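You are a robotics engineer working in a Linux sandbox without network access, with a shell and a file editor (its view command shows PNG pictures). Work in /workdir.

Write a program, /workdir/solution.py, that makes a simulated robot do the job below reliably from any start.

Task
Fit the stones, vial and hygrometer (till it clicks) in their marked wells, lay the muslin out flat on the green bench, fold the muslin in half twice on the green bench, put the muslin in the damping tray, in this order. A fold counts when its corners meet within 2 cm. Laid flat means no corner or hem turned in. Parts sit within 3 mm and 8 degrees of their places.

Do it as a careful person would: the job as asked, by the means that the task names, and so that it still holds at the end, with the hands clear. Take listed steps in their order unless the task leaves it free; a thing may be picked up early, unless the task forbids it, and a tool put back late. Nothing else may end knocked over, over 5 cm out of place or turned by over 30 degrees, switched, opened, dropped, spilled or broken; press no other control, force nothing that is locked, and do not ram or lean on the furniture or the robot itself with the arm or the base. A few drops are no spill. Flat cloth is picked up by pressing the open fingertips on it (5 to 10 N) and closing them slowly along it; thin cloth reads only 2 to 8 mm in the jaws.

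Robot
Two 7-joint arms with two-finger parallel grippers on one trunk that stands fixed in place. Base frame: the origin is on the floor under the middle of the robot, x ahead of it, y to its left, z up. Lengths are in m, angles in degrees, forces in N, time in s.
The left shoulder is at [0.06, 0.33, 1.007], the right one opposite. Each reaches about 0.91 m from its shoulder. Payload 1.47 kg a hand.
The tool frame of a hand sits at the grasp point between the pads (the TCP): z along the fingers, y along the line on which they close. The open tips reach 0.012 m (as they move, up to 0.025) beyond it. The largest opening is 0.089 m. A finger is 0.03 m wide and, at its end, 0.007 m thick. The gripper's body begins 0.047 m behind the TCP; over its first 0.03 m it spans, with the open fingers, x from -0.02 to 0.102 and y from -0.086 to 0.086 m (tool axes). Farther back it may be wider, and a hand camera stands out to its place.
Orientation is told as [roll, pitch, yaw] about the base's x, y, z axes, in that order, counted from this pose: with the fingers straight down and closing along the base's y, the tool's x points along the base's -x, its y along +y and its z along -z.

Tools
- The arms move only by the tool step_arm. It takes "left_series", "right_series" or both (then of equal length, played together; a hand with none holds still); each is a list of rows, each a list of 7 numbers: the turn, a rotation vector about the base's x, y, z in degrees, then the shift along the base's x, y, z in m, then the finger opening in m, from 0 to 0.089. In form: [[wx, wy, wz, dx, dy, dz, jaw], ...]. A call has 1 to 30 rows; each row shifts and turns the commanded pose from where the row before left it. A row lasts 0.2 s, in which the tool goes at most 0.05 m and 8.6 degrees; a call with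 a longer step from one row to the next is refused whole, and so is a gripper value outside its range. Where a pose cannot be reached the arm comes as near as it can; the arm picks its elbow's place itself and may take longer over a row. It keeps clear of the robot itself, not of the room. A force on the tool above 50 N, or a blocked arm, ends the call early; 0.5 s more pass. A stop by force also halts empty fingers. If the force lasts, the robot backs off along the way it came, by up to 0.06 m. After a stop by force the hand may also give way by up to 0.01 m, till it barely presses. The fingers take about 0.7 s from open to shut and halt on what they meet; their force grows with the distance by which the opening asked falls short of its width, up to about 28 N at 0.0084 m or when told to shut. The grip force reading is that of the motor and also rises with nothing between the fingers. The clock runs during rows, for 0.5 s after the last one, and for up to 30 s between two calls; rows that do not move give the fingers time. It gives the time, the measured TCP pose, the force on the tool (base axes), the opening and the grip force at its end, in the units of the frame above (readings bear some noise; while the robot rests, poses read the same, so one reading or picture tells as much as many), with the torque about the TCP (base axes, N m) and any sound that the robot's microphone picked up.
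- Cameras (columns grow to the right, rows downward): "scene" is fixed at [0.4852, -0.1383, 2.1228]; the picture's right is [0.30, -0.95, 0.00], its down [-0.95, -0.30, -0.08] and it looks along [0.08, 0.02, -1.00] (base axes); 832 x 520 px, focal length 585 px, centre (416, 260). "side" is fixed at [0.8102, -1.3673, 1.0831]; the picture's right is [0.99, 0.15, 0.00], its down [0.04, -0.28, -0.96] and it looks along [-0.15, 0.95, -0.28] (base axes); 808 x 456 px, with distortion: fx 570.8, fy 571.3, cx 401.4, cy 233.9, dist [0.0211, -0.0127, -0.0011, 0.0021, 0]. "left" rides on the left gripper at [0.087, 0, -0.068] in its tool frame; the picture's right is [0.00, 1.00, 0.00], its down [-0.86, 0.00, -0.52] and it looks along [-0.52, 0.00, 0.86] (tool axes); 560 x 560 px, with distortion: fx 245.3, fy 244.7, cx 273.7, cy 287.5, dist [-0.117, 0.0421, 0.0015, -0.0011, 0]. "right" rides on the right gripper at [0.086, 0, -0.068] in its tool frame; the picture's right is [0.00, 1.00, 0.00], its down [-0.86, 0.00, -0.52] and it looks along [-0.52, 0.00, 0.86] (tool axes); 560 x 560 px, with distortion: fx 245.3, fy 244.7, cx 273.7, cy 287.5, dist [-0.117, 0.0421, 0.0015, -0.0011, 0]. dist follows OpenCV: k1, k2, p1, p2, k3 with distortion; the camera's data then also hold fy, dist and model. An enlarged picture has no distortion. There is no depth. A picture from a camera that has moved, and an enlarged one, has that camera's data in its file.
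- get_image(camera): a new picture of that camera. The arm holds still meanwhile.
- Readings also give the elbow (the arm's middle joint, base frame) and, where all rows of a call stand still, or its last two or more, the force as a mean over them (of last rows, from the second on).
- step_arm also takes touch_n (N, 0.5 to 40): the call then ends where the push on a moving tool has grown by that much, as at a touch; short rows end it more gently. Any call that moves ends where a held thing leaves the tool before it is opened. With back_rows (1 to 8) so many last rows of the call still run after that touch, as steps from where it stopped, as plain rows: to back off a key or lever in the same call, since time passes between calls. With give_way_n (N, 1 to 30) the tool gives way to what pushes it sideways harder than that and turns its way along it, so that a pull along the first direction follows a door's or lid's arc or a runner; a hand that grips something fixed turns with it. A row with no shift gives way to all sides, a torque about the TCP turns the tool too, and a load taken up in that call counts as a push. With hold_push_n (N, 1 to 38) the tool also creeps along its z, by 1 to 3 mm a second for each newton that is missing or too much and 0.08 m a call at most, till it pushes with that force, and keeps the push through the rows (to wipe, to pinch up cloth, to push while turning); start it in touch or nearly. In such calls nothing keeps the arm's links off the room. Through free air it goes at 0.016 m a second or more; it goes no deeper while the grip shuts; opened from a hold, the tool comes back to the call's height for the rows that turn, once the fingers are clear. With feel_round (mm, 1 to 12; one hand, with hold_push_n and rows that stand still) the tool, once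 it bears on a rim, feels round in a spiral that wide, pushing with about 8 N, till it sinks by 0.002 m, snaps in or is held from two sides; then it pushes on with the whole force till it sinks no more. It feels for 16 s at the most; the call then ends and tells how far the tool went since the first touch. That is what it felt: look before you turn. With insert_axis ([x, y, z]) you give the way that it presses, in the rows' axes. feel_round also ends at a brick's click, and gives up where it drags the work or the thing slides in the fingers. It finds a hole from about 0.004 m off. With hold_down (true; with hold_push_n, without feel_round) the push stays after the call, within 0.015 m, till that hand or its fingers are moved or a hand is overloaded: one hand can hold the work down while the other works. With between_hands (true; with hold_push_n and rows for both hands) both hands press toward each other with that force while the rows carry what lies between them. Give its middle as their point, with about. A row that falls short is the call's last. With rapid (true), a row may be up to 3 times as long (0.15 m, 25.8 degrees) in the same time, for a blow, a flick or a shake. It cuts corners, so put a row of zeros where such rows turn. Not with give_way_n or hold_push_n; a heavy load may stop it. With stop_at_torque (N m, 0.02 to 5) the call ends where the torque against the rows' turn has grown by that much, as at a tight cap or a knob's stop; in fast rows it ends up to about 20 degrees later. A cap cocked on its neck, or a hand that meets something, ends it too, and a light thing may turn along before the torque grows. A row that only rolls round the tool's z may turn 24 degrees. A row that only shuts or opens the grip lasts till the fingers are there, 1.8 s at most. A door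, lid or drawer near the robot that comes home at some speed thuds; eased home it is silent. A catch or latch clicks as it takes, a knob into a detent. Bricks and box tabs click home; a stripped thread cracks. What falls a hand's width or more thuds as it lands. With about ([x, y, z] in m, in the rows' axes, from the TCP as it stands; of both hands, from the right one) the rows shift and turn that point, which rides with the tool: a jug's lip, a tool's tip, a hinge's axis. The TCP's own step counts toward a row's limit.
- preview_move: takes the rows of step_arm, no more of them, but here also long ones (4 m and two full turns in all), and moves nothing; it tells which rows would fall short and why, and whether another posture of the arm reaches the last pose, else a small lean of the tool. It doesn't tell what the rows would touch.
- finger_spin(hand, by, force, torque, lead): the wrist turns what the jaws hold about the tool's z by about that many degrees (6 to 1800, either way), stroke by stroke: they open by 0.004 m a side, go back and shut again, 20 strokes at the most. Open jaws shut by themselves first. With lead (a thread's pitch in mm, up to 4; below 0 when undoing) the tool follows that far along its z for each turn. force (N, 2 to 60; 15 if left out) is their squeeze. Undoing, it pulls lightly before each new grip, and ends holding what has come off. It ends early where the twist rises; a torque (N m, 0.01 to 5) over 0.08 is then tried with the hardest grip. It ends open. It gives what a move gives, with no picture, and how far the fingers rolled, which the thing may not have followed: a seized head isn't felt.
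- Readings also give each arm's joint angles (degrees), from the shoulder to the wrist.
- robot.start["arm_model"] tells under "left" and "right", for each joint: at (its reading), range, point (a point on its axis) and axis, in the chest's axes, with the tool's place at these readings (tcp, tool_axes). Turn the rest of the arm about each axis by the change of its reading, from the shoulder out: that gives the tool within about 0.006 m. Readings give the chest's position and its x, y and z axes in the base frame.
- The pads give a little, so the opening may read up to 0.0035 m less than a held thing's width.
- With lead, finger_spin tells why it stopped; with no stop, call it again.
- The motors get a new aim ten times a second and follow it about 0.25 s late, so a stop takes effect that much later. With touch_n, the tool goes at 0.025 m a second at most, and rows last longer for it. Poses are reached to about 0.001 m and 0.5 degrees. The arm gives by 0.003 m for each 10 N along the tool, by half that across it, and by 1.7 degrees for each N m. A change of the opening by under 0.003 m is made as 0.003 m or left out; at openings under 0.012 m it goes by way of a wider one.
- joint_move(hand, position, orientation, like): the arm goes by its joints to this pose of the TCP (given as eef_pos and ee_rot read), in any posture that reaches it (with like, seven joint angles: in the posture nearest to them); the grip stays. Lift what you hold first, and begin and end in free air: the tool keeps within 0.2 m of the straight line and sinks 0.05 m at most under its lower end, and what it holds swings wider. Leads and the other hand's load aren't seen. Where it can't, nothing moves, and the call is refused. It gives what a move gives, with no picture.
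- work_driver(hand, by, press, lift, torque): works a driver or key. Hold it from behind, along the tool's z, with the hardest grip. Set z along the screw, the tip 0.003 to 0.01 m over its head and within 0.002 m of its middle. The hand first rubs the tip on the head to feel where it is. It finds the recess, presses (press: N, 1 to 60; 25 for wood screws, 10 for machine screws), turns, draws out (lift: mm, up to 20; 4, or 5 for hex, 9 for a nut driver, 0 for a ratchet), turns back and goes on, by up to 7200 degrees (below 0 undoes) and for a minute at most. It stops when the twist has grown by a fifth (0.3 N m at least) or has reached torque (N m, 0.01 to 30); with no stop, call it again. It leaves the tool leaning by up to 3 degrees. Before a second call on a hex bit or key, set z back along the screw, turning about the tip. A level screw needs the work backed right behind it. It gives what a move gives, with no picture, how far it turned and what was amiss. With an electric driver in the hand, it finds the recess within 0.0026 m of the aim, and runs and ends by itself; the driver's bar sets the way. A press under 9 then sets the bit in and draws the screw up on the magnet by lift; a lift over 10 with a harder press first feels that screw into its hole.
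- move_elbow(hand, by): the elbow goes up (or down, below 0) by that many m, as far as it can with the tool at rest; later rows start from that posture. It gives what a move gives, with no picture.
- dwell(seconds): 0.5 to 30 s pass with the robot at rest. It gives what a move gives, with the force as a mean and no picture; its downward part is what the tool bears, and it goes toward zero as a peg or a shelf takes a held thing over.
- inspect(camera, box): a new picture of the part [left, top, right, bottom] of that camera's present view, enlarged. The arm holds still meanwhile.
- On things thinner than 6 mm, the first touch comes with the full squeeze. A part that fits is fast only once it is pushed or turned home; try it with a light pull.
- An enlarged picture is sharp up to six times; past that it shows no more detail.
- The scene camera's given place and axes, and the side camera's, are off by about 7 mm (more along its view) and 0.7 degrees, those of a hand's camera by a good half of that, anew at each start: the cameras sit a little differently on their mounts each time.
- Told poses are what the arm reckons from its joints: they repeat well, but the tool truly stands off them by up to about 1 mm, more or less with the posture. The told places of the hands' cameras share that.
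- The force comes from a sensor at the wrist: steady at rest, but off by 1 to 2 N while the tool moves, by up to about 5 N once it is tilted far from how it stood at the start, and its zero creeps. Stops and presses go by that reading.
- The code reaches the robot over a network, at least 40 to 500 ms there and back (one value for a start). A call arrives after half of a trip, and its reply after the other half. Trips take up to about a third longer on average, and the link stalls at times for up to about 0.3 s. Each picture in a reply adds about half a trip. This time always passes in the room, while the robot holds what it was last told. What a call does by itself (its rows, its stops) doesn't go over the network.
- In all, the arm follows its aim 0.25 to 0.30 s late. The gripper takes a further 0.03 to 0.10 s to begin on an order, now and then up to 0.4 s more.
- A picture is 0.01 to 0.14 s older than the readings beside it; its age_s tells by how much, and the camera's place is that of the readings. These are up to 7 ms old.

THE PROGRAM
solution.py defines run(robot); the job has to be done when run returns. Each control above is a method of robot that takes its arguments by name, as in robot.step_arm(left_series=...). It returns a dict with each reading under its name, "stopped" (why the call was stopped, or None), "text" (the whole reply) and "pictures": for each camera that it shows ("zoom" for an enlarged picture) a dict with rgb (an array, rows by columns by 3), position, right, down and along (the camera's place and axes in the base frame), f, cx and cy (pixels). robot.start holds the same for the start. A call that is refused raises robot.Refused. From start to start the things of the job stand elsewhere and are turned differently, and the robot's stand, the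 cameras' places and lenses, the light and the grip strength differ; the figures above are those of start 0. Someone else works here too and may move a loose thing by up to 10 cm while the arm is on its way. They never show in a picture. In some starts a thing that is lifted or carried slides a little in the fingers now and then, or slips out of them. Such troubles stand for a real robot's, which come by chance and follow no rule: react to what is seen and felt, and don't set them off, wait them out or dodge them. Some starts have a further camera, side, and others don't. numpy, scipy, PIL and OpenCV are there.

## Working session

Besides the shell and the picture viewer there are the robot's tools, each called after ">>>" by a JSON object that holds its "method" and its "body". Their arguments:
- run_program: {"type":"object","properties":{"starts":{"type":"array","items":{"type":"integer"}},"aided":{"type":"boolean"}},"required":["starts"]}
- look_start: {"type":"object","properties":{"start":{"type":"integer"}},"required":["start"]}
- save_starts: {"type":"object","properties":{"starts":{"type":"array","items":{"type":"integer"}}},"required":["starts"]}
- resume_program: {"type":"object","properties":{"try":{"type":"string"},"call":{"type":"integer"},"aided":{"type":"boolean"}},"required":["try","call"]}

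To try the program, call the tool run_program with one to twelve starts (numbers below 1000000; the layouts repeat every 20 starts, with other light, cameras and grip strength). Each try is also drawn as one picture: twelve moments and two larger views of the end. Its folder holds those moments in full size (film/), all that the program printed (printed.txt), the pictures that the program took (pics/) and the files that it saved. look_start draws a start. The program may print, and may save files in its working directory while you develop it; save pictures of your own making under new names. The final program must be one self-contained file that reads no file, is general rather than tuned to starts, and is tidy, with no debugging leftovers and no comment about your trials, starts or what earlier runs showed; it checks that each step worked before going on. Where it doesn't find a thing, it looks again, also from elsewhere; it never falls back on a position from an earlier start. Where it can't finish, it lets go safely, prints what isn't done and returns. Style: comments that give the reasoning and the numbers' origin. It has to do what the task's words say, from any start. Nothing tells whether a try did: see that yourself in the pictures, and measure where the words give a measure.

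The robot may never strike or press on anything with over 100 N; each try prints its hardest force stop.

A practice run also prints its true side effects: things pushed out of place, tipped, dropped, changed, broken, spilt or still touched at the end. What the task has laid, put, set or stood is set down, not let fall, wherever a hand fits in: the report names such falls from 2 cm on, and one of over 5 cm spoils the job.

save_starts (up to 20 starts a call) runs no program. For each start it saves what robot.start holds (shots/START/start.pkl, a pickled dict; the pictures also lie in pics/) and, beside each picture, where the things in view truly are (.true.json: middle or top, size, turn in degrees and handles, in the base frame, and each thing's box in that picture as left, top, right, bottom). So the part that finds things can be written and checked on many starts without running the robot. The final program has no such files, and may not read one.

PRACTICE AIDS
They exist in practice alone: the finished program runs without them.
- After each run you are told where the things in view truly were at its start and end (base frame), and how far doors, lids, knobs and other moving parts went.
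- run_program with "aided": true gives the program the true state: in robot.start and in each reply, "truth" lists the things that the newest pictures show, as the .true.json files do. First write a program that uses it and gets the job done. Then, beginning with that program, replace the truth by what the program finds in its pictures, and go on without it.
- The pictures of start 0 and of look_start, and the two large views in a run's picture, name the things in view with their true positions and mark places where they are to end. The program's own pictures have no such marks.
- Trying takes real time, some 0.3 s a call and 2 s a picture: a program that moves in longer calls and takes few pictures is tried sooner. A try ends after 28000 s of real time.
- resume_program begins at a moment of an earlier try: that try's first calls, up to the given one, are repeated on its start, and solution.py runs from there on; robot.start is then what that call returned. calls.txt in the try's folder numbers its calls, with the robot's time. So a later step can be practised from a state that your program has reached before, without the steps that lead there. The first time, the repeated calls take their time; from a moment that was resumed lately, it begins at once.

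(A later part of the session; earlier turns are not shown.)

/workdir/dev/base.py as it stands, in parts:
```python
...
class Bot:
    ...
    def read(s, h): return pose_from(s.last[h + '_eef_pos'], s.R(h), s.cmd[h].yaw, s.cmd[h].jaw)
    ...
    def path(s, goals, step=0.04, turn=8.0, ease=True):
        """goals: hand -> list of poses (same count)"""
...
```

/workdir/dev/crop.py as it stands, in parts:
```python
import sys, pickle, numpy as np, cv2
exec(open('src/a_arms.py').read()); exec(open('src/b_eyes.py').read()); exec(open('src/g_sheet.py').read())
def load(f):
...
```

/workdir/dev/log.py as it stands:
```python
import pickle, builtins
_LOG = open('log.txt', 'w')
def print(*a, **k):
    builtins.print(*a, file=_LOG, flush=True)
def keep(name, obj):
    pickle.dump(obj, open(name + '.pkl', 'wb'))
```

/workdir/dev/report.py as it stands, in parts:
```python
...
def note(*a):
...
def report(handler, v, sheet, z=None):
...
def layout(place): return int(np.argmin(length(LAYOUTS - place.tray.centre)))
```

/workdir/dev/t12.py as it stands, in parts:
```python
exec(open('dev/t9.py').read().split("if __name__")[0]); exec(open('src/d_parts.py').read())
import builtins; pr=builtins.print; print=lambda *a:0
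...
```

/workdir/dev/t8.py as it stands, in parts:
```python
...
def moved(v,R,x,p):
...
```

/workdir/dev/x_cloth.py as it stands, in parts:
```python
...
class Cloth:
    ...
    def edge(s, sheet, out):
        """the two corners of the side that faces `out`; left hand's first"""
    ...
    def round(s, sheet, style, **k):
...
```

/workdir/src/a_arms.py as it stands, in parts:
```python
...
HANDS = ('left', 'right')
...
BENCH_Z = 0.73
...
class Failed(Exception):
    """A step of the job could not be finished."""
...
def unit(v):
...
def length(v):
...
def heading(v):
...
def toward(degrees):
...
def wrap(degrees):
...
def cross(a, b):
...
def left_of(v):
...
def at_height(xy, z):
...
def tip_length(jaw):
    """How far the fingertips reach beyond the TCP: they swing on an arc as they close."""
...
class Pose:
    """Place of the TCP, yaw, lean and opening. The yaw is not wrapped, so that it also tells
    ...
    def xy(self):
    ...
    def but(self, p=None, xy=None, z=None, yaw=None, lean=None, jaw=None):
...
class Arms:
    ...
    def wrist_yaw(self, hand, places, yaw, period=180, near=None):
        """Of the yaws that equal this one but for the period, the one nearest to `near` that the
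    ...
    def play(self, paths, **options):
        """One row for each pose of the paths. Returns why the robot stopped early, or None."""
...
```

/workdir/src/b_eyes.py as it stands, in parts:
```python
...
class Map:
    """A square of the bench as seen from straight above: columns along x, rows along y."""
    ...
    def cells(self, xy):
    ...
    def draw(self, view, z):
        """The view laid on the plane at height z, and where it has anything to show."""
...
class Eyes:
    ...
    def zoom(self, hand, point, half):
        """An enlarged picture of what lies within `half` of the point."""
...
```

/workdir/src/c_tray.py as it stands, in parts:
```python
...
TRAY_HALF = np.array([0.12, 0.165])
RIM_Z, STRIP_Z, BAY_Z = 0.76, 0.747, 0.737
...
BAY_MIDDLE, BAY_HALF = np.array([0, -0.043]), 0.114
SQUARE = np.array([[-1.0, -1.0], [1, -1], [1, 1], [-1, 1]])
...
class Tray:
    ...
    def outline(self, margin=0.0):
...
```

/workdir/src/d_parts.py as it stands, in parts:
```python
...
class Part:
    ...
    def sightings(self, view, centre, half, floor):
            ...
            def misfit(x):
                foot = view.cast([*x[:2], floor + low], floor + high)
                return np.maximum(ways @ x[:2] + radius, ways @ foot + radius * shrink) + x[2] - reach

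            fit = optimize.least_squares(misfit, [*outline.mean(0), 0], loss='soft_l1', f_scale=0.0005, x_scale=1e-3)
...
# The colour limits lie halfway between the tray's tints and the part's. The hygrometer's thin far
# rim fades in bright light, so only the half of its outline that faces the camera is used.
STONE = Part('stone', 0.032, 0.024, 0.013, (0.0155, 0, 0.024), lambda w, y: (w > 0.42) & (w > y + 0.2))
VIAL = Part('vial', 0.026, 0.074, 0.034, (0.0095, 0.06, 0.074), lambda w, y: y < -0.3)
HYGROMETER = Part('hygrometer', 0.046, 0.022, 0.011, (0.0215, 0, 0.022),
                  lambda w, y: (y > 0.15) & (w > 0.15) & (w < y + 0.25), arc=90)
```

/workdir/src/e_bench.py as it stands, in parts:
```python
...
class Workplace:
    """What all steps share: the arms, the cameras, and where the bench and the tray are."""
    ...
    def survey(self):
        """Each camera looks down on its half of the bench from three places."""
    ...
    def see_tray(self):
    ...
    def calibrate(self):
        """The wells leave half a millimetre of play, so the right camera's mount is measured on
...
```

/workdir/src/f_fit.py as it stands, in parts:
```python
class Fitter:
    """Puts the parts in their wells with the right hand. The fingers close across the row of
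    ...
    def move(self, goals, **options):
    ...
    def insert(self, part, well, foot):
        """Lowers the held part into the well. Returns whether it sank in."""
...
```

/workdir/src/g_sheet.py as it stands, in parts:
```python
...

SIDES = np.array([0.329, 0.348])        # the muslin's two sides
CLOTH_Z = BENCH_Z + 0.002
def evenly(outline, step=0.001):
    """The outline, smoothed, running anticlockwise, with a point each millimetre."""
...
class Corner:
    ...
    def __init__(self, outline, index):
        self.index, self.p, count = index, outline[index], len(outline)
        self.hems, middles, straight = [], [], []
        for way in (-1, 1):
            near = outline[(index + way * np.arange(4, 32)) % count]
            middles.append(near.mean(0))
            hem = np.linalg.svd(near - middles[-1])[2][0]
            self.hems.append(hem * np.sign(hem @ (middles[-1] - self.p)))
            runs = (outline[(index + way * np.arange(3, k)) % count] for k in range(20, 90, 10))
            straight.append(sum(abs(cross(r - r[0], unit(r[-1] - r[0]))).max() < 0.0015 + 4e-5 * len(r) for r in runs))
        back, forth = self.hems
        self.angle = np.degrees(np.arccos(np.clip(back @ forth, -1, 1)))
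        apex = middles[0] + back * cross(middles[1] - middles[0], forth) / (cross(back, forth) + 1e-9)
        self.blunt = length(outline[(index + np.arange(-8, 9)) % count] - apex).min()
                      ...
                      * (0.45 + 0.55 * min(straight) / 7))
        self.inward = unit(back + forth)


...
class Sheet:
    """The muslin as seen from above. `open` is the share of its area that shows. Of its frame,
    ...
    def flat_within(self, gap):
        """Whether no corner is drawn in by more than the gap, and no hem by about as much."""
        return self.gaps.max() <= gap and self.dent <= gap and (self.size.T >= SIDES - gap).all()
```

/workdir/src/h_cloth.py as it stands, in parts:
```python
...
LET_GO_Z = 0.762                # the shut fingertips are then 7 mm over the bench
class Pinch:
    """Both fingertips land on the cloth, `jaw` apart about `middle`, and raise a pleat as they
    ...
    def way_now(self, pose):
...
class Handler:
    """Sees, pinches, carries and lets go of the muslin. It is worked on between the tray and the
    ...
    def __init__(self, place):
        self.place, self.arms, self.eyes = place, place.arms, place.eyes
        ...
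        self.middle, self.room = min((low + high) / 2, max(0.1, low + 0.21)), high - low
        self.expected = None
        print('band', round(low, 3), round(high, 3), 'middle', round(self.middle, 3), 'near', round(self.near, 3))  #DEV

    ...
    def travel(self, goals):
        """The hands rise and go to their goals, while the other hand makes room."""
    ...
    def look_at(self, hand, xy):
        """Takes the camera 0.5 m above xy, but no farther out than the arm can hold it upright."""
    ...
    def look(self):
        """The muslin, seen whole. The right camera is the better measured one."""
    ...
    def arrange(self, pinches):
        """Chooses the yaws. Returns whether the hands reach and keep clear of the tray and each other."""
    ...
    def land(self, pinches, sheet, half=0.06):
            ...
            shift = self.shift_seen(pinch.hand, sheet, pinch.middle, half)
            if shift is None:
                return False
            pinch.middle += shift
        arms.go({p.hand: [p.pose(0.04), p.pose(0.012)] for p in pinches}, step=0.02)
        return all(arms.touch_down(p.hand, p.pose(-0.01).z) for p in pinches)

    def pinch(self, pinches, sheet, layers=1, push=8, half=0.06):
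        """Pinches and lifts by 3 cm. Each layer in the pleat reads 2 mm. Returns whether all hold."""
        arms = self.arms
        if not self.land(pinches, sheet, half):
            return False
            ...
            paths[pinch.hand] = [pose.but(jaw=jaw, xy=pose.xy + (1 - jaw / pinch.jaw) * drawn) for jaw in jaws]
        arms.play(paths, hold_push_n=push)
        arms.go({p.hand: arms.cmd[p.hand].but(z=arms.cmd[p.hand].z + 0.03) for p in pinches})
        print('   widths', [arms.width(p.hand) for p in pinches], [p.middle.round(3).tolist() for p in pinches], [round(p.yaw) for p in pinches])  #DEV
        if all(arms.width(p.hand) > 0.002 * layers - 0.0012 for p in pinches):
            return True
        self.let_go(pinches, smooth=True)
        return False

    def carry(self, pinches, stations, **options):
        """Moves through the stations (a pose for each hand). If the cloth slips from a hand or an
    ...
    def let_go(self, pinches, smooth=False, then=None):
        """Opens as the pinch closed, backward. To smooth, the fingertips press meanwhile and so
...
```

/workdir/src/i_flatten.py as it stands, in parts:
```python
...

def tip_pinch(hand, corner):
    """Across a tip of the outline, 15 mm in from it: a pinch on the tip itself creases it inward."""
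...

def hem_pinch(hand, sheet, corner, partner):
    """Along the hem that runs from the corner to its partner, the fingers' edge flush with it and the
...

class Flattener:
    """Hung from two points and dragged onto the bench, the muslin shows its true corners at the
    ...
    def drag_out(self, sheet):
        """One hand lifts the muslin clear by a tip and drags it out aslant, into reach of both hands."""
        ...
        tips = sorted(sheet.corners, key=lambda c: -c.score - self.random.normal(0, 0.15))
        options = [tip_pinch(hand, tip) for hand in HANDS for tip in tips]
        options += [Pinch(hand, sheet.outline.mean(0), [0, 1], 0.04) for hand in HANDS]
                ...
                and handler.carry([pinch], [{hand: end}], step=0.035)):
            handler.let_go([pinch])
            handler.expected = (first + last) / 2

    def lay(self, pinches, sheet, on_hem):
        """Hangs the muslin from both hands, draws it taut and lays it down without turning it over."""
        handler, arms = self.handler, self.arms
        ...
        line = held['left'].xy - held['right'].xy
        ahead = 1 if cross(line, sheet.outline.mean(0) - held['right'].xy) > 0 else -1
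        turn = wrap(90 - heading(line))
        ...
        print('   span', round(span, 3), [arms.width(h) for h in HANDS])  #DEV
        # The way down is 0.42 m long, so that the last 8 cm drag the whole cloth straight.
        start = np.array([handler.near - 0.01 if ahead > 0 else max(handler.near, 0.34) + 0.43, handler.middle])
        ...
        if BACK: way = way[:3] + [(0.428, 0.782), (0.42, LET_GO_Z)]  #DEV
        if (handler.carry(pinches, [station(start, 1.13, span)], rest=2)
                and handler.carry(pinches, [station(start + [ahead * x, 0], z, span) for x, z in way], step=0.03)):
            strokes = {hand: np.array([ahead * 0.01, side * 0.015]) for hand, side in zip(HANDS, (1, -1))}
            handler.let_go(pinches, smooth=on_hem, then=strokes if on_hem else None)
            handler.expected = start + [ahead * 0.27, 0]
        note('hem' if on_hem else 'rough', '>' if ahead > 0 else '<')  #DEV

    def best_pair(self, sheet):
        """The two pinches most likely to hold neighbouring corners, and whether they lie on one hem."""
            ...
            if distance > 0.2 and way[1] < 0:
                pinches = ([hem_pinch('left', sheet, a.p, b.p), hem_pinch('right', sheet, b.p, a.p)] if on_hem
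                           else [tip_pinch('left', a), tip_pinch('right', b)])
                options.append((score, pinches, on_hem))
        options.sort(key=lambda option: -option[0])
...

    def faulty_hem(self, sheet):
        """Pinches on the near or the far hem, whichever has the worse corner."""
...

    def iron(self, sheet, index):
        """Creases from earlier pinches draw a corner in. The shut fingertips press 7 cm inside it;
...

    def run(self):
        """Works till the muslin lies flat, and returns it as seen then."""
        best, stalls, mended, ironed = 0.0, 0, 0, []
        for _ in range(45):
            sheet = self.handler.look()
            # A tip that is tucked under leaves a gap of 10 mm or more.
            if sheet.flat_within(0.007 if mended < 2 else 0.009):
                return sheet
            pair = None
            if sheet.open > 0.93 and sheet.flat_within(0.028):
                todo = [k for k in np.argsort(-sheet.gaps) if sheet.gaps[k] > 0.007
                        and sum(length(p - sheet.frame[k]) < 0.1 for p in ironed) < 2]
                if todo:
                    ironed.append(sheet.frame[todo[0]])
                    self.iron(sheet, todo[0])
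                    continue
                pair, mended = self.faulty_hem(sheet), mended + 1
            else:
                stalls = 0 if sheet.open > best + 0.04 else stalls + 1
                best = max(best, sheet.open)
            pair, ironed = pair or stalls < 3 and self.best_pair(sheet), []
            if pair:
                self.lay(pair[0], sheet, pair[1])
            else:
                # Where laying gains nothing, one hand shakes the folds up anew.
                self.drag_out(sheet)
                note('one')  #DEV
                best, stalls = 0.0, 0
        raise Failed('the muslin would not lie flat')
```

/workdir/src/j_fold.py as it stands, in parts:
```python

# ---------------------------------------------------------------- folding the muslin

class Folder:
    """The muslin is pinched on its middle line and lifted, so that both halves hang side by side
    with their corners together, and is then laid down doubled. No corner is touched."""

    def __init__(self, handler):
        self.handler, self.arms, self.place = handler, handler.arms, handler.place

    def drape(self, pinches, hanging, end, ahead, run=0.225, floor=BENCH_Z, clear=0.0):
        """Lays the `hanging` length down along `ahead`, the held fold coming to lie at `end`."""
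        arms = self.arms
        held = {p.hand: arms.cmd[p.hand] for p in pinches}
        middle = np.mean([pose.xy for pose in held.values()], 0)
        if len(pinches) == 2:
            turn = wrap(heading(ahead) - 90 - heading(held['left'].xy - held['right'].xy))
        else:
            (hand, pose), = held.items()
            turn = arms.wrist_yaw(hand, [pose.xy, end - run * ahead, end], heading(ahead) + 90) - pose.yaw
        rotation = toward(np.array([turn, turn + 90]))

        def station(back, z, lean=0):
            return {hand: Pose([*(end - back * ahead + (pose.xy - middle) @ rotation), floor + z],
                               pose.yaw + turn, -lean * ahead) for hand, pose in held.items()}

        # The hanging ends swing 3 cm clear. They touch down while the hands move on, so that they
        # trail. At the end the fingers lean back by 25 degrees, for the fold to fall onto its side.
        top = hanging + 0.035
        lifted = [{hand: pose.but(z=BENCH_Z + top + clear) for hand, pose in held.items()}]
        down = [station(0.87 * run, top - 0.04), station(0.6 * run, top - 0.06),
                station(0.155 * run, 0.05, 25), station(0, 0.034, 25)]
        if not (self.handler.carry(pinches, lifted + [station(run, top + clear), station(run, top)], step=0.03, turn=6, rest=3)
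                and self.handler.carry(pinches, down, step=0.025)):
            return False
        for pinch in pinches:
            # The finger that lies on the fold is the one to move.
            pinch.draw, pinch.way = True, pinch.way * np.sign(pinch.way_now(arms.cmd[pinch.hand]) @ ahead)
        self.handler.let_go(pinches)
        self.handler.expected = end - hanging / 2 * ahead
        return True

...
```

```bash
cd /workdir && python - <<'E'
import sys; sys.path.insert(0,'dev')
from crop import *
import glob
R=[]
for run in sorted(glob.glob('runs/020_start*')):
    n=len(glob.glob(run+'/look*.pkl'))
    for i in range(2,n+1):
        v,d=load(f'{run}/look{i}.pkl')
        if d['tag'].startswith('fold'):
            v,d=load(f'{run}/look{i-1}.pkl'); v0,d0=load(f'{run}/look{i-2}.pkl')
            sh=Sheet(d['outline']); s0=Sheet(d0['outline'])
            for dd,s in ((d0,s0),(d,sh)):
                C=np.array(dd['truth']['own_corners'])
                print(run[-3:],i-1,((C-[*s.centre,0.73])*1e3).round().astype(int).tolist(),(s.size*1e3).round().astype(int).tolist())
            plan=Map(sh.centre,0.2,0.001); im=plan.draw(v,0.733)[0]
            for p in C: cv2.circle(im,tuple(map(int,plan.cells(p[:2]))),2,(0,0,255),-1)
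            R.append(np.ascontiguousarray(im[::-1,80:320]))
cv2.imwrite('v/c.png',np.hstack(R)[...,::-1])
E
```

```text
105 9 [[161, 175, 1], [-170, 170, 1], [-162, -184, 1], [161, -172, 6]] [[330, 331], [355, 350]]
105 9 [[79, 175, 1], [80, 174, 1], [79, -182, 1], [78, -176, 7]] [[169, 169], [357, 357]]
105 10 [[79, 175, 1], [80, 174, 1], [79, -182, 1], [78, -176, 7]] [[169, 169], [357, 357]]
105 10 [[80, -90, 1], [89, -78, 2], [87, -73, 1], [61, -76, 1]] [[185, 169], [184, 182]]
106 6 [[156, 185, 1], [-172, 158, 1], [-161, -185, 1], [170, -168, 7]] [[330, 333], [341, 358]]
106 6 [[81, 180, 1], [79, 167, 1], [76, -184, 5], [80, -174, 9]] [[165, 168], [360, 356]]
107 6 [[-163, -187, 1], [168, -162, 10], [156, 184, 1], [-169, 164, 4]] [[336, 326], [356, 355]]
107 6 [[83, -181, 1], [80, -169, 11], [84, 176, 1], [76, 173, 1]] [[167, 169], [360, 360]]
108 20 [[172, 177, 1], [180, -153, 2], [-165, -174, 7], [-173, 150, 8]] [[330, 332], [346, 347]]
108 20 [[86, 175, 1], [90, -157, 4], [70, -171, 6], [42, 146, 1]] [[177, 176], [339, 347]]
109 22 [[176, -172, 1], [-155, -184, 5], [-170, 171, 1], [154, 174, 13]] [[336, 337], [354, 353]]
109 22 [[83, -180, 1], [80, -178, 1], [82, 179, 1], [75, 168, 10]] [[167, 171], [357, 360]]
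113 20 [[-166, -183, 1], [-191, 146, 8], [155, 179, 1], [172, -138, 1]] [[334, 333], [353, 350]]
113 20 [[88, -166, 1], [54, 164, 1], [85, 167, 1], [77, -156, 2]] [[178, 177], [340, 333]]
113 21 [[88, -166, 1], [54, 164, 1], [85, 167, 1], [77, -156, 2]] [[178, 177], [340, 333]]
113 21 [[86, -166, 3], [51, 160, 1], [88, 149, 1], [79, -143, 2]] [[176, 178], [328, 326]]
```

View /workdir/v/c.png

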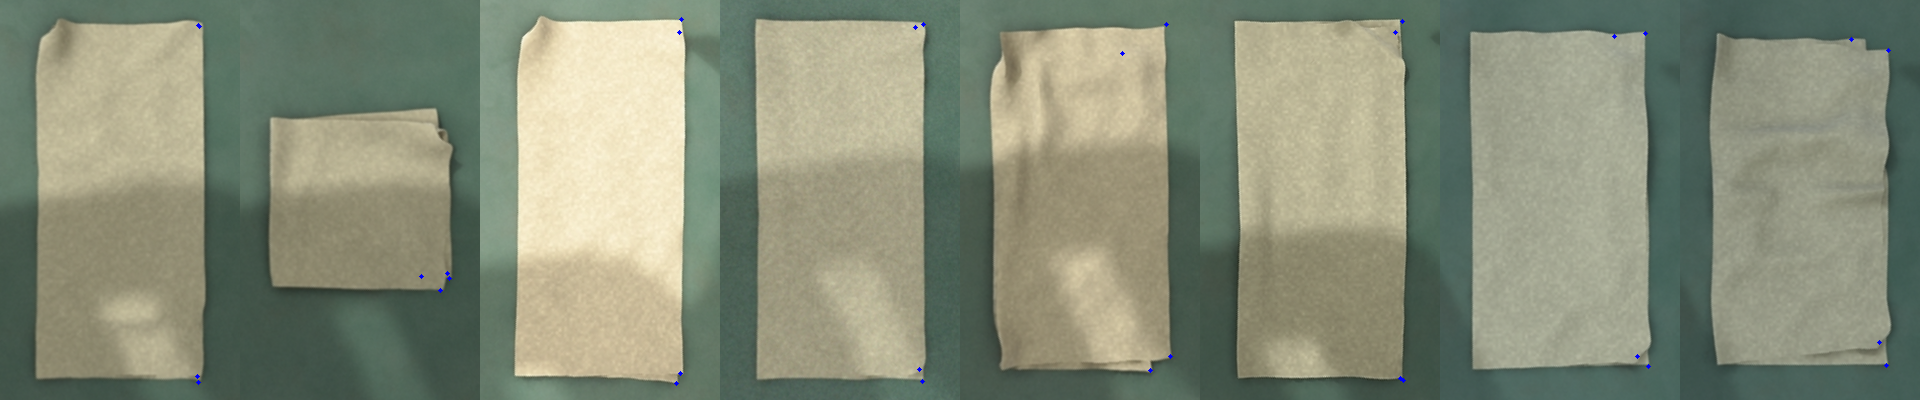

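```bash
cd /workdir && python - <<'E'
s=open('src/d_parts.py').read()
s=s.replace('''                return np.maximum(ways @ x[:2] + radius, ways @ foot + radius * shrink) + x[2] - reach
''','''                bleed = x[2] * (self.arc == 180)       # only a whole outline tells how far the colour bleeds
                return np.maximum(ways @ x[:2] + radius, ways @ foot + radius * shrink) + bleed - reach
''')
s=s.replace("(0.0215, 0, 0.022),","(0.0225, 0, 0.022),").replace("arc=90)","arc=60)")
s=s.replace("""rim fades in bright light, so only the half of its outline that faces the camera is used.""","""rim fades in bright light and the pads mirror its sides, so only the arc facing the camera is used.""")
open('src/d_parts.py','w').write(s)

s=open('src/g_sheet.py').read()
s=s.replace("SIDES = np.array([0.329, 0.348])","SIDES = np.array([0.331, 0.353])")
s=s.replace("(self.size.T >= SIDES - gap).all()","(self.size.T >= SIDES - 0.003 - gap).all()")
s=s.replace("""        self.inward = unit(back + forth)
""","""        self.inward = unit(outline[(index + np.arange(-45, 46)) % count].mean(0) - self.p)
""")
open('src/g_sheet.py','w').write(s)

s=open('src/h_cloth.py').read()
s=s.replace("        self.expected = None\n        print('band'","        self.expected, self.doubted, self.misses = None, None, 0\n        print('band'")
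s=s.replace('''            if shift is None:
                return False
            pinch.middle += shift
''','''            if shift is not None:
                pinch.middle += shift
            elif self.doubted is None or length(self.doubted - sheet.centre) > 0.01:
                # A tall heap looks different from near by. If it is seen here again, it has not moved.
                self.doubted = sheet.centre
                return False
''')
s=s.replace('''    def pinch(self, pinches, sheet, layers=1, push=8, half=0.06):
        """Pinches and lifts by 3 cm. Each layer in the pleat reads 2 mm. Returns whether all hold."""
        arms = self.arms
''','''    def pinch(self, pinches, sheet, layers=1, half=0.06):
        """Pinches and lifts by 3 cm. Each layer in the pleat reads 2 mm. Returns whether all hold."""
        arms, more = self.arms, self.misses % 3
        for pinch in pinches:
            # After a miss the fingers take in more cloth, farther from its edge.
            pinch.jaw += 0.01 * more
            pinch.middle += 0.009 * more * pinch.draw * pinch.way
''')
s=s.replace("arms.play(paths, hold_push_n=push)","arms.play(paths, hold_push_n=8 + more)")
s=s.replace('''        if all(arms.width(p.hand) > 0.002 * layers - 0.0012 for p in pinches):
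            return True
        self.let_go(pinches, smooth=True)
        return False
''','''        held = all(arms.width(p.hand) > 0.002 * layers - 0.0007 for p in pinches)
        self.misses = 0 if held else self.misses + 1
        if not held:
            self.let_go(pinches, smooth=True)
        return held
''')
open('src/h_cloth.py','w').write(s)

s=open('src/i_flatten.py').read()
a=s.index('def tip_pinch'); b=s.index('class Flattener')
s=s[:a]+'''def hem_pinch(hand, sheet, corner, way, inward):
    """Along the hem that runs from the corner that way, the fingers' edge flush with it and the outer
    pad 8 mm from the other hem. This pleat can be spread flat again, and tucks no hem under."""
    way = unit(way)
    inward = left_of(way) * np.sign(cross(way, inward))
    along, across = (sheet.outline - corner) @ way, (sheet.outline - corner) @ inward
    hem = np.median(np.r_[0, across[(abs(along - 0.033) < 0.02) & (abs(across) < 0.04)]])
    side = np.median(np.r_[0, along[(abs(across - hem - 0.016) < 0.008) & (abs(along) < 0.06)]])
    return Pinch(hand, corner + (side + 0.029) * way + (hem + 0.013) * inward, way, 0.042)


def hem_pinches(sheet, left, right):
    return [hem_pinch('left', sheet, left, right - left, sheet.centre - left),
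            hem_pinch('right', sheet, right, left - right, sheet.centre - right)]


def tip_pinch(hand, sheet, tip, partner):
    """A clean corner is taken by the hem that leads toward the partner, any other tip across it."""
    if tip.score > 0.45:
        return hem_pinch(hand, sheet, tip.p, *sorted(tip.hems, key=lambda hem: hem @ (tip.p - partner)))
    return Pinch(hand, tip.p + 0.043 * tip.inward, tip.inward, 0.05)


'''+s[b:]
s=s.replace("options = [tip_pinch(hand, tip) for hand in HANDS for tip in tips]","options = [tip_pinch(hand, sheet, tip, sheet.centre) for hand in HANDS for tip in tips]")
s=s.replace("            handler.let_go([pinch])\n","            handler.let_go([pinch], smooth=pinch.jaw < 0.045)\n")
s=s.replace('''    def lay(self, pinches, sheet, on_hem):
        """Hangs the muslin from both hands, draws it taut and lays it down without turning it over."""''','''    def lay(self, pinches, sheet, on_hem, turn_over=False):
        """Hangs the muslin from both hands, draws it taut and lays it down."""''')
s=s.replace("ahead = 1 if cross(line, sheet.outline.mean(0) - held['right'].xy) > 0 else -1","ahead = 1 if (cross(line, sheet.outline.mean(0) - held['right'].xy) > 0) != turn_over else -1")
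a=s.index("        # The way down is 0.42"); b=s.index("        if (handler.carry(pinches, [station(start, 1.13")
s=s[:a]+'''        # Held by a hem, the muslin hangs by its other side; the pleats take 0.09 m of the held one.
        touch = BENCH_Z - 0.004 + SIDES[int(span + 0.1 < SIDES.mean())]
        # The lower hem meets the bench on a shallow slope, so that it trails and no corner buckles
        # under. The way is 0.45 m long, so that its end drags the whole cloth straight.
        start = np.array([handler.near - 0.01 if ahead > 0 else max(handler.near, 0.33) + 0.45, handler.middle])
        way = [(0, touch + 0.012), (0.14, touch - 0.018), (0.39, 0.80), (0.44, 0.778), (0.45, LET_GO_Z)]
'''+s[b:]
s=s.replace("handler.let_go(pinches, smooth=on_hem, then=strokes if on_hem else None)","handler.let_go(pinches, smooth=True, then=strokes if on_hem else None)")
s=s.replace("[ahead * 0.27, 0]","[ahead * 0.3, 0]")
s=s.replace("note('hem' if on_hem else 'rough',","note('flip' if turn_over else 'hem' if on_hem else 'rough',")
s=s.replace('''                pinches = ([hem_pinch('left', sheet, a.p, b.p), hem_pinch('right', sheet, b.p, a.p)] if on_hem
                           else [tip_pinch('left', a), tip_pinch('right', b)])
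''','''                pinches = (hem_pinches(sheet, a.p, b.p) if on_hem
                           else [tip_pinch('left', sheet, a, b.p), tip_pinch('right', sheet, b, a.p)])
''')
a=s.index('    def faulty_hem'); b=s.index('    def iron')
s=s[:a]+'''    def mend(self, sheet, turn_over):
        """Lays the nearly flat muslin anew, held by the near or the far hem. Holding a faulty corner
        draws its ridges out. A tip that is creased under can only be wiped out from above, so for
        that the muslin is turned over, held by the sounder hem."""
        order = np.argsort(sheet.frame[:, 0])
        hems = sorted((order[:2], order[2:]), key=lambda ends: sheet.gaps[ends].max(), reverse=not turn_over)
        for ends in hems:
            pinches = hem_pinches(sheet, *sorted(sheet.frame[ends], key=lambda p: -p[1]))
            if self.handler.arrange(pinches):
                self.lay(pinches, sheet, True, turn_over)
                return True
        return False

'''+s[b:]
a=s.index('    def run(self)')
s=s[:a]+'''    def run(self):
        """Works till the muslin lies flat, and returns it as seen then."""
        best, stalls, mended, ironed = 0.0, 0, 0, []
        for _ in range(ROUNDS):
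            sheet = self.handler.look()
            # A tip that is tucked under leaves a gap of 10 mm or more.
            if sheet.flat_within(0.007 if mended < 2 else 0.009):
                return sheet
            if sheet.open > 0.92 and sheet.flat_within(0.036):
                todo = [k for k in np.argsort(-sheet.gaps) if sheet.gaps[k] > 0.007
                        and sum(length(p - sheet.frame[k]) < 0.1 for p in ironed) < 2]
                if todo and sheet.dent < 0.013:
                    ironed.append(sheet.frame[todo[0]])
                    self.iron(sheet, todo[0])
                    continue
                mended, ironed = mended + 1, []
                if self.mend(sheet, turn_over=sheet.gaps.max() > 0.012 and sheet.dent < 0.013):
                    continue
            stalls = 0 if sheet.open > best + 0.04 else stalls + 1
            best, ironed = max(best, sheet.open), []
            pair = stalls < 3 and self.best_pair(sheet)
            if pair:
                self.lay(pair[0], sheet, pair[1])
            else:
                # Where laying gains nothing, one hand shakes the folds up anew.
                self.drag_out(sheet)
                note('one')  #DEV
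                best, stalls = 0.0, 0
        raise Failed('the muslin would not lie flat')
'''
open('src/i_flatten.py','w').write(s)

open('src/j_fold.py','w').write('''

# ---------------------------------------------------------------- folding the muslin

class Folder:
    """The muslin is pinched on its middle line and lifted, so that both halves hang side by side
    with their corners together, and is then laid down doubled. No corner is touched."""

    def __init__(self, handler):
        self.handler, self.arms, self.place = handler, handler.arms, handler.place

    def drape(self, pinches, turn, end, ahead, way, over):
        """Lifts the held cloth to the height `over`, turns it and takes it along `ahead` to `end`.
        The way's stations are (distance from the end, height, backward lean of the fingers)."""
        held = {p.hand: self.arms.cmd[p.hand] for p in pinches}
        middle = np.mean([pose.xy for pose in held.values()], 0)
        rotation = toward(np.array([turn, turn + 90]))

        def station(back, z, lean):
            return {hand: Pose([*(end - back * ahead + (pose.xy - middle) @ rotation), z], pose.yaw + turn, -lean * ahead)
                    for hand, pose in held.items()}

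        lifted = {hand: pose.but(z=over) for hand, pose in held.items()}
        return (self.handler.carry(pinches, [lifted, station(way[0][0], over, 0), station(*way[0])], step=0.03, turn=6, rest=4)
                and self.handler.carry(pinches, [station(*each) for each in way[1:]], step=0.025))

    def halve(self, pinches, hanging, end, ahead):
        """Lays the hanging halves down, the fold coming to lie at `end`. Their hems meet the bench on
        a slope of 1 in 6, so that they trail and no corner buckles under. At the end the fingers
        lean back by 25 degrees, for the fold to fall onto its side."""
        handler, touch = self.handler, BENCH_Z + hanging
        droop = 0.01 if len(pinches) == 2 else 0.02         # how much lower the corners may hang
        way = [(0.27 + 6 * droop, touch + droop, 0), (0.15, touch - 0.02, 0),
               (0.035, BENCH_Z + 0.05, 25), (0, BENCH_Z + 0.034, 25)]
        first = pinches[0]
        turn = (wrap(2 * (heading(ahead) - heading(first.way))) / 2)
        if not self.drape(pinches, turn, end, ahead, way, touch + 0.045):
            return False
        for pinch in pinches:
            # The finger that lies on the fold is the one to move.
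            pinch.draw, pinch.way = True, pinch.way * np.sign(pinch.way_now(self.arms.cmd[pinch.hand]) @ ahead)
        handler.let_go(pinches)
        handler.expected = end - hanging / 2 * ahead
        return True

    def halved(self, sheet, size):
        """Whether the sheet is the rectangle of this size. Layers that miss each other by 14 mm
        make it 7 mm wider; a layer that is turned under or rumpled makes it smaller or uneven."""
        excess = sheet.size.T - np.sort(size)
        print('   excess', (excess * 1e3).round().tolist())  #DEV
        return excess.max() < 0.03 and excess.min() > -0.03 and sheet.dent < 0.02

    def fold(self, sheet, hands, layers, end, ahead):
        """Two hands halve the flat sheet at its side hems; one hand halves the strip at its centre.
        Returns the folded sheet, or None."""
        handler = self.handler
        for _ in range(3):
            middles = (sheet.frame + np.roll(sheet.frame, -1, 0)) / 2
            lines = middles[:2] - middles[2:]
            k = np.argmin(abs(lines @ ahead) / length(lines))
            line = unit(lines[k]) * np.sign(cross(lines[k], ahead))
            reach = (length(lines[k]) / 2 - 0.018) * (len(hands) - 1)
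            pinches = [Pinch(hand, middles.mean(0) + side * reach * line, left_of(line), 0.045, draw=False)
                       for hand, side in zip(hands, (1, -1))]
            if not handler.arrange(pinches):
                return None
            if handler.pinch(pinches, sheet, layers, half=0.06 if len(hands) == 2 else 0.12):
                return handler.look() if self.halve(pinches, length(lines[1 - k]) / 2, end, ahead) else None
            before, sheet = sheet, handler.look()
            if abs(sheet.size - before.size).max() > 0.01:
                return None
        return None

    def fold_twice(self, sheet):
        """Returns the muslin folded in four, or None if a fold didn't come out true."""
        handler = self.handler
        extent = np.sort(abs(np.diff(sheet.frame[[0, 1, 2, 3, 0]], axis=0)), 0)[2:].mean(0)
        depth, width = SIDES if extent[1] > extent[0] else SIDES[::-1]
        note('fold1')  #DEV
        strip = self.fold(sheet, HANDS, 1, np.array([handler.near + 0.09, handler.middle]), np.array([-1.0, 0]))
        if strip is None or not self.halved(strip, [depth / 2, width]):
            return None
        note('fold2')  #DEV
        packet = self.fold(strip, ['left'], 2, np.array([0.5, handler.middle - 0.1]), np.array([0, -1.0]))
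        return packet if packet is not None and self.halved(packet, SIDES / 2) else None

    def stow(self, packet):
        """Hangs the packet from its last fold, which holds all four layers, and draws it over the
        tray's rim into the bay: the rim strokes the loose corners back, so that none buckles under."""
        handler, place = self.handler, self.place
        place.see_tray()
        for _ in range(3):
            middles = (packet.frame + np.roll(packet.frame, -1, 0)) / 2
            k = np.argmin(middles[:, 1])
            across = middles[k - 2] - middles[k]
            pinch = Pinch('right', middles[k] + 0.029 * unit(across), across, 0.042)
            if handler.arrange([pinch]) and handler.pinch([pinch], packet, 2):
                break
            packet = handler.look()
        else:
            return False
        # The way runs along the row of wells, so that it passes neither them nor the vial.
        tray = place.tray
        bay = tray.xy(BAY_MIDDLE)
        ahead = tray.frame[0] * np.sign(tray.frame[0] @ (toward(-45) + 0))
        hanging = length(across) - length(pinch.pleat - middles[k])
        touch, end = BENCH_Z + hanging + tip_length(0), bay + (hanging - length(across) / 2) * ahead
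        outside = (end - bay) @ ahead + TRAY_HALF[0] + 0.04
        way = [(outside, touch + 0.016, 0), (outside - 0.08, touch + 0.014, 0), (0.01, BAY_Z + 0.055, 0), (0, BAY_Z + 0.04, 0)]
        pose = self.arms.cmd['right']
        yaw = self.arms.wrist_yaw('right', [end, end - outside * ahead], pose.yaw + heading(-ahead) - heading(across), 360)
        if not self.drape([pinch], yaw - pose.yaw, end, ahead, way, touch + 0.13):
            return False
        pinch.floor = BAY_Z
        handler.let_go([pinch], smooth=True)
        return True
''')
s=open('dev/run2.py').read()
s='''
ROUNDS = 16
def run(robot):
    import traceback
    try:
        place = Workplace(robot)
        place.survey()
        place.calibrate()
        L = layout(place)
        print('layout', L)
        Fitter(place).run()
        place.see_tray()
        handler = Handler(place)
        sheet = Flattener(handler).run()
        folder = Folder(handler)
        packet = folder.fold_twice(sheet)
        if packet is not None:
            print('stow', folder.stow(packet)); note('tray')
            handler.look_at('right', place.tray.centre)
            v = place.eyes.zoom('right', at_height(place.tray.centre, BAY_Z), 0.24)
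            report(handler, v, Sheet(evenly(evenly(place.tray.xy(BAY_MIDDLE + BAY_HALF * SQUARE).repeat(20, 0)))), BAY_Z)
        handler.travel({})
    except Exception:
        print(traceback.format_exc())
'''
open('dev/run2.py','w').write(s)
E
cat dev/mock.py
```

```text
import os, sys, glob, pickle, traceback
src = open('solution.py').read(); os.makedirs('/tmp/mock', exist_ok=True)
looks = {f[5:-4]: pickle.load(open(f, 'rb'))['outline'] for f in sorted(glob.glob('runs/01[678]*/look*.pkl') + glob.glob(sys.argv[1] + '/look*.pkl' if len(sys.argv) > 1 else 'none'))}
start = pickle.load(open('shots/7/start.pkl', 'rb')); os.chdir('/tmp/mock')
exec(src)
import builtins
SKIP, INSET, BACK, STOW = 0.008, 0.014, False, 0.005
class Robot:
    class Refused(Exception): pass
    def __init__(s):
        s.start = start; s.r = dict(start); s.t = 0; s.short = []
    def step_arm(s, touch_n=None, hold_push_n=None, **series):
        r = dict(s.r, stopped=None, text='')
        for k, rows in series.items():
            h = k.split('_')[0]; p = np.array(r[h + '_eef_pos']); R = Rotation.from_euler('xyz', r[h + '_ee_rot'], degrees=True)
            assert len(rows) <= 30
            for n, row in enumerate(rows):
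                assert length(row[3:6]) <= 0.05 and length(row[:3]) <= 8.6 and np.isfinite(row).all(), row
                p = p + row[3:6]; R = Rotation.from_rotvec(row[:3], degrees=True) * R
                q = Pose.from_axes(p, R.as_matrix() @ FINGERS_DOWN, 0, 0)
                if spare_reach(h, q) < 0.003: s.short.append((h, p.round(2), q.lean.round(), round(spare_reach(h, q), 3)))
                r[h + '_width'] = max(row[6], 0.004)
                if touch_n and (p[2] < 0.756 or (len(series) == 2 and n == 6)): r['stopped'] = 'touch'; break
            r[h + '_eef_pos'] = p; r[h + '_ee_rot'] = R.as_euler('xyz', degrees=True)
        s.r = r; return r
def make(mid=None):
    robot = Robot(); place = Workplace(robot)
    place.bench = np.array([[0.19, -0.77], [0.97, -0.77], [0.97, 0.18], [0.74, 0.41], [0.19, 0.41]]); place.tray = Tray(0.39, -0.42, 163)
    place.see_tray = lambda: None
    h = Handler(place); h.shift_seen = lambda *a: np.zeros(2)
    return robot, h
for name, outline in looks.items():
    robot, h = make(); sheet = Sheet(outline); f = Flattener(h)
    h.look_at('right', sheet.centre); what = ''
    try:
        if sheet.open > 0.93 and sheet.flat_within(0.028):
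            for k in range(4): f.iron(sheet, k)
            pair = f.faulty_hem(sheet); what += 'mend ' if pair else 'NOMEND '
            if pair: f.lay(pair[0], sheet, True)
            strip = Sheet(looks['016_start2/look2']); packet = Sheet(looks['016_start2/look3']); seq = iter([strip, packet])
            def look(): s = next(seq); h.look_at('right', s.centre); return s
            h.look = look; F = Folder(h); F.halved = lambda *a: True
            what += ' fold %s' % (F.fold_twice(sheet) is not None) + ' stow %s' % F.stow(packet)
        else:
            pair = f.best_pair(sheet)
            if pair: f.lay(pair[0], sheet, pair[1]); what += ('hem ' if pair[1] else 'rough ') + str([(p.middle.round(2).tolist(), round(p.yaw)) for p in pair[0]])
            else: what += 'one'
            f.drag_out(sheet)
    except Exception: builtins.print(traceback.format_exc()); break
    builtins.print(name[4:], '%.2f' % sheet.open, what, 'SHORT %d %s' % (len(robot.short), min(robot.short, key=lambda s: s[3])) if robot.short else '')
```

```bash
cd /workdir && sed -i 's/np.sign(tray.frame\[0\] @ (toward(-45) + 0))/np.sign(tray.frame[0] @ toward(-135))/' src/j_fold.py && sed -i 's/way = \[(outside, touch + 0.016, 0), (outside - 0.08, touch + 0.014, 0),/way = [(outside, touch + 0.022, 0), (outside - 0.05, touch + 0.02, 0),/' src/j_fold.py && sed -i 's/the pleats take 0.09 m of the held one/the pleats take 0.1 m of the held one/' src/i_flatten.py && python - <<'E'
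s=open('dev/mock.py').read()
s=s.replace("""            pair = f.faulty_hem(sheet); what += 'mend ' if pair else 'NOMEND '
            if pair: f.lay(pair[0], sheet, True)
""","""            what += 'mend ' if f.mend(sheet, False) and f.mend(sheet, True) else 'NOMEND '
""")
s=s.replace("glob.glob('runs/01[678]*/look*.pkl')","glob.glob('runs/016*/look*.pkl')")
open('dev/mock.py','w').write(s)
E
cat > build.sh <<'E'
#!/bin/sh
cat dev/log.py src/[a-j]_*.py dev/report.py ${1:-dev/run2.py} > solution.py
E
chmod +x build.sh; ./build.sh; python dev/mock.py 'runs/020_start10[57]' 2>&1 | cut -c1-170 | awk 'NR%3==0 || /SHORT|Error|NOMEND|False|File/' | head -50
```

```text
start2/look3 0.27 one 
start105/look11 0.27 one 
start105/look14 0.30 rough [([0.57, 0.32], 287), ([0.54, 0.04], 181)] 
start105/look17 0.71 rough [([0.39, 0.24], 233), ([0.51, -0.03], 191)] 
start105/look2 0.28 rough [([0.64, 0.28], 275), ([0.49, 0.11], 95)] 
start105/look22 0.99 mend  fold True stow True 
start105/look25 0.98 mend  fold True stow True 
start105/look28 1.01 mend  fold True stow True 
start105/look30 1.00 mend  fold True stow True 
start105/look33 1.01 mend  fold True stow True 
start105/look36 0.92 hem [([0.35, 0.25], 179), ([0.34, -0.04], 179)] 
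start105/look39 1.00 mend  fold True stow True 
start105/look41 0.99 mend  fold True stow True 
start105/look44 1.00 mend  fold True stow True 
start105/look47 1.00 mend  fold True stow True 
start105/look5 0.93 mend  fold True stow True 
start105/look52 1.01 mend  fold True stow True 
start105/look55 0.99 mend  fold True stow True 
start105/look7 0.96 mend  fold True stow True SHORT 1 ('right', array([ 0.73, -0.05,  0.75]), array([0., 0.]), np.float64(0.003))
start105/look8 1.00 mend  fold True stow True 
start107/look10 0.32 rough [([0.61, 0.33], 132), ([0.5, 0.11], 86)] 
start107/look13 0.98 mend  fold True stow True 
start107/look16 0.51 rough [([0.42, 0.24], 180), ([0.42, -0.04], 181)] 
start107/look4 1.00 mend  fold True stow True 
start107/look7 0.52 rough [([0.41, 0.25], 179), ([0.41, -0.05], 180)] 
```

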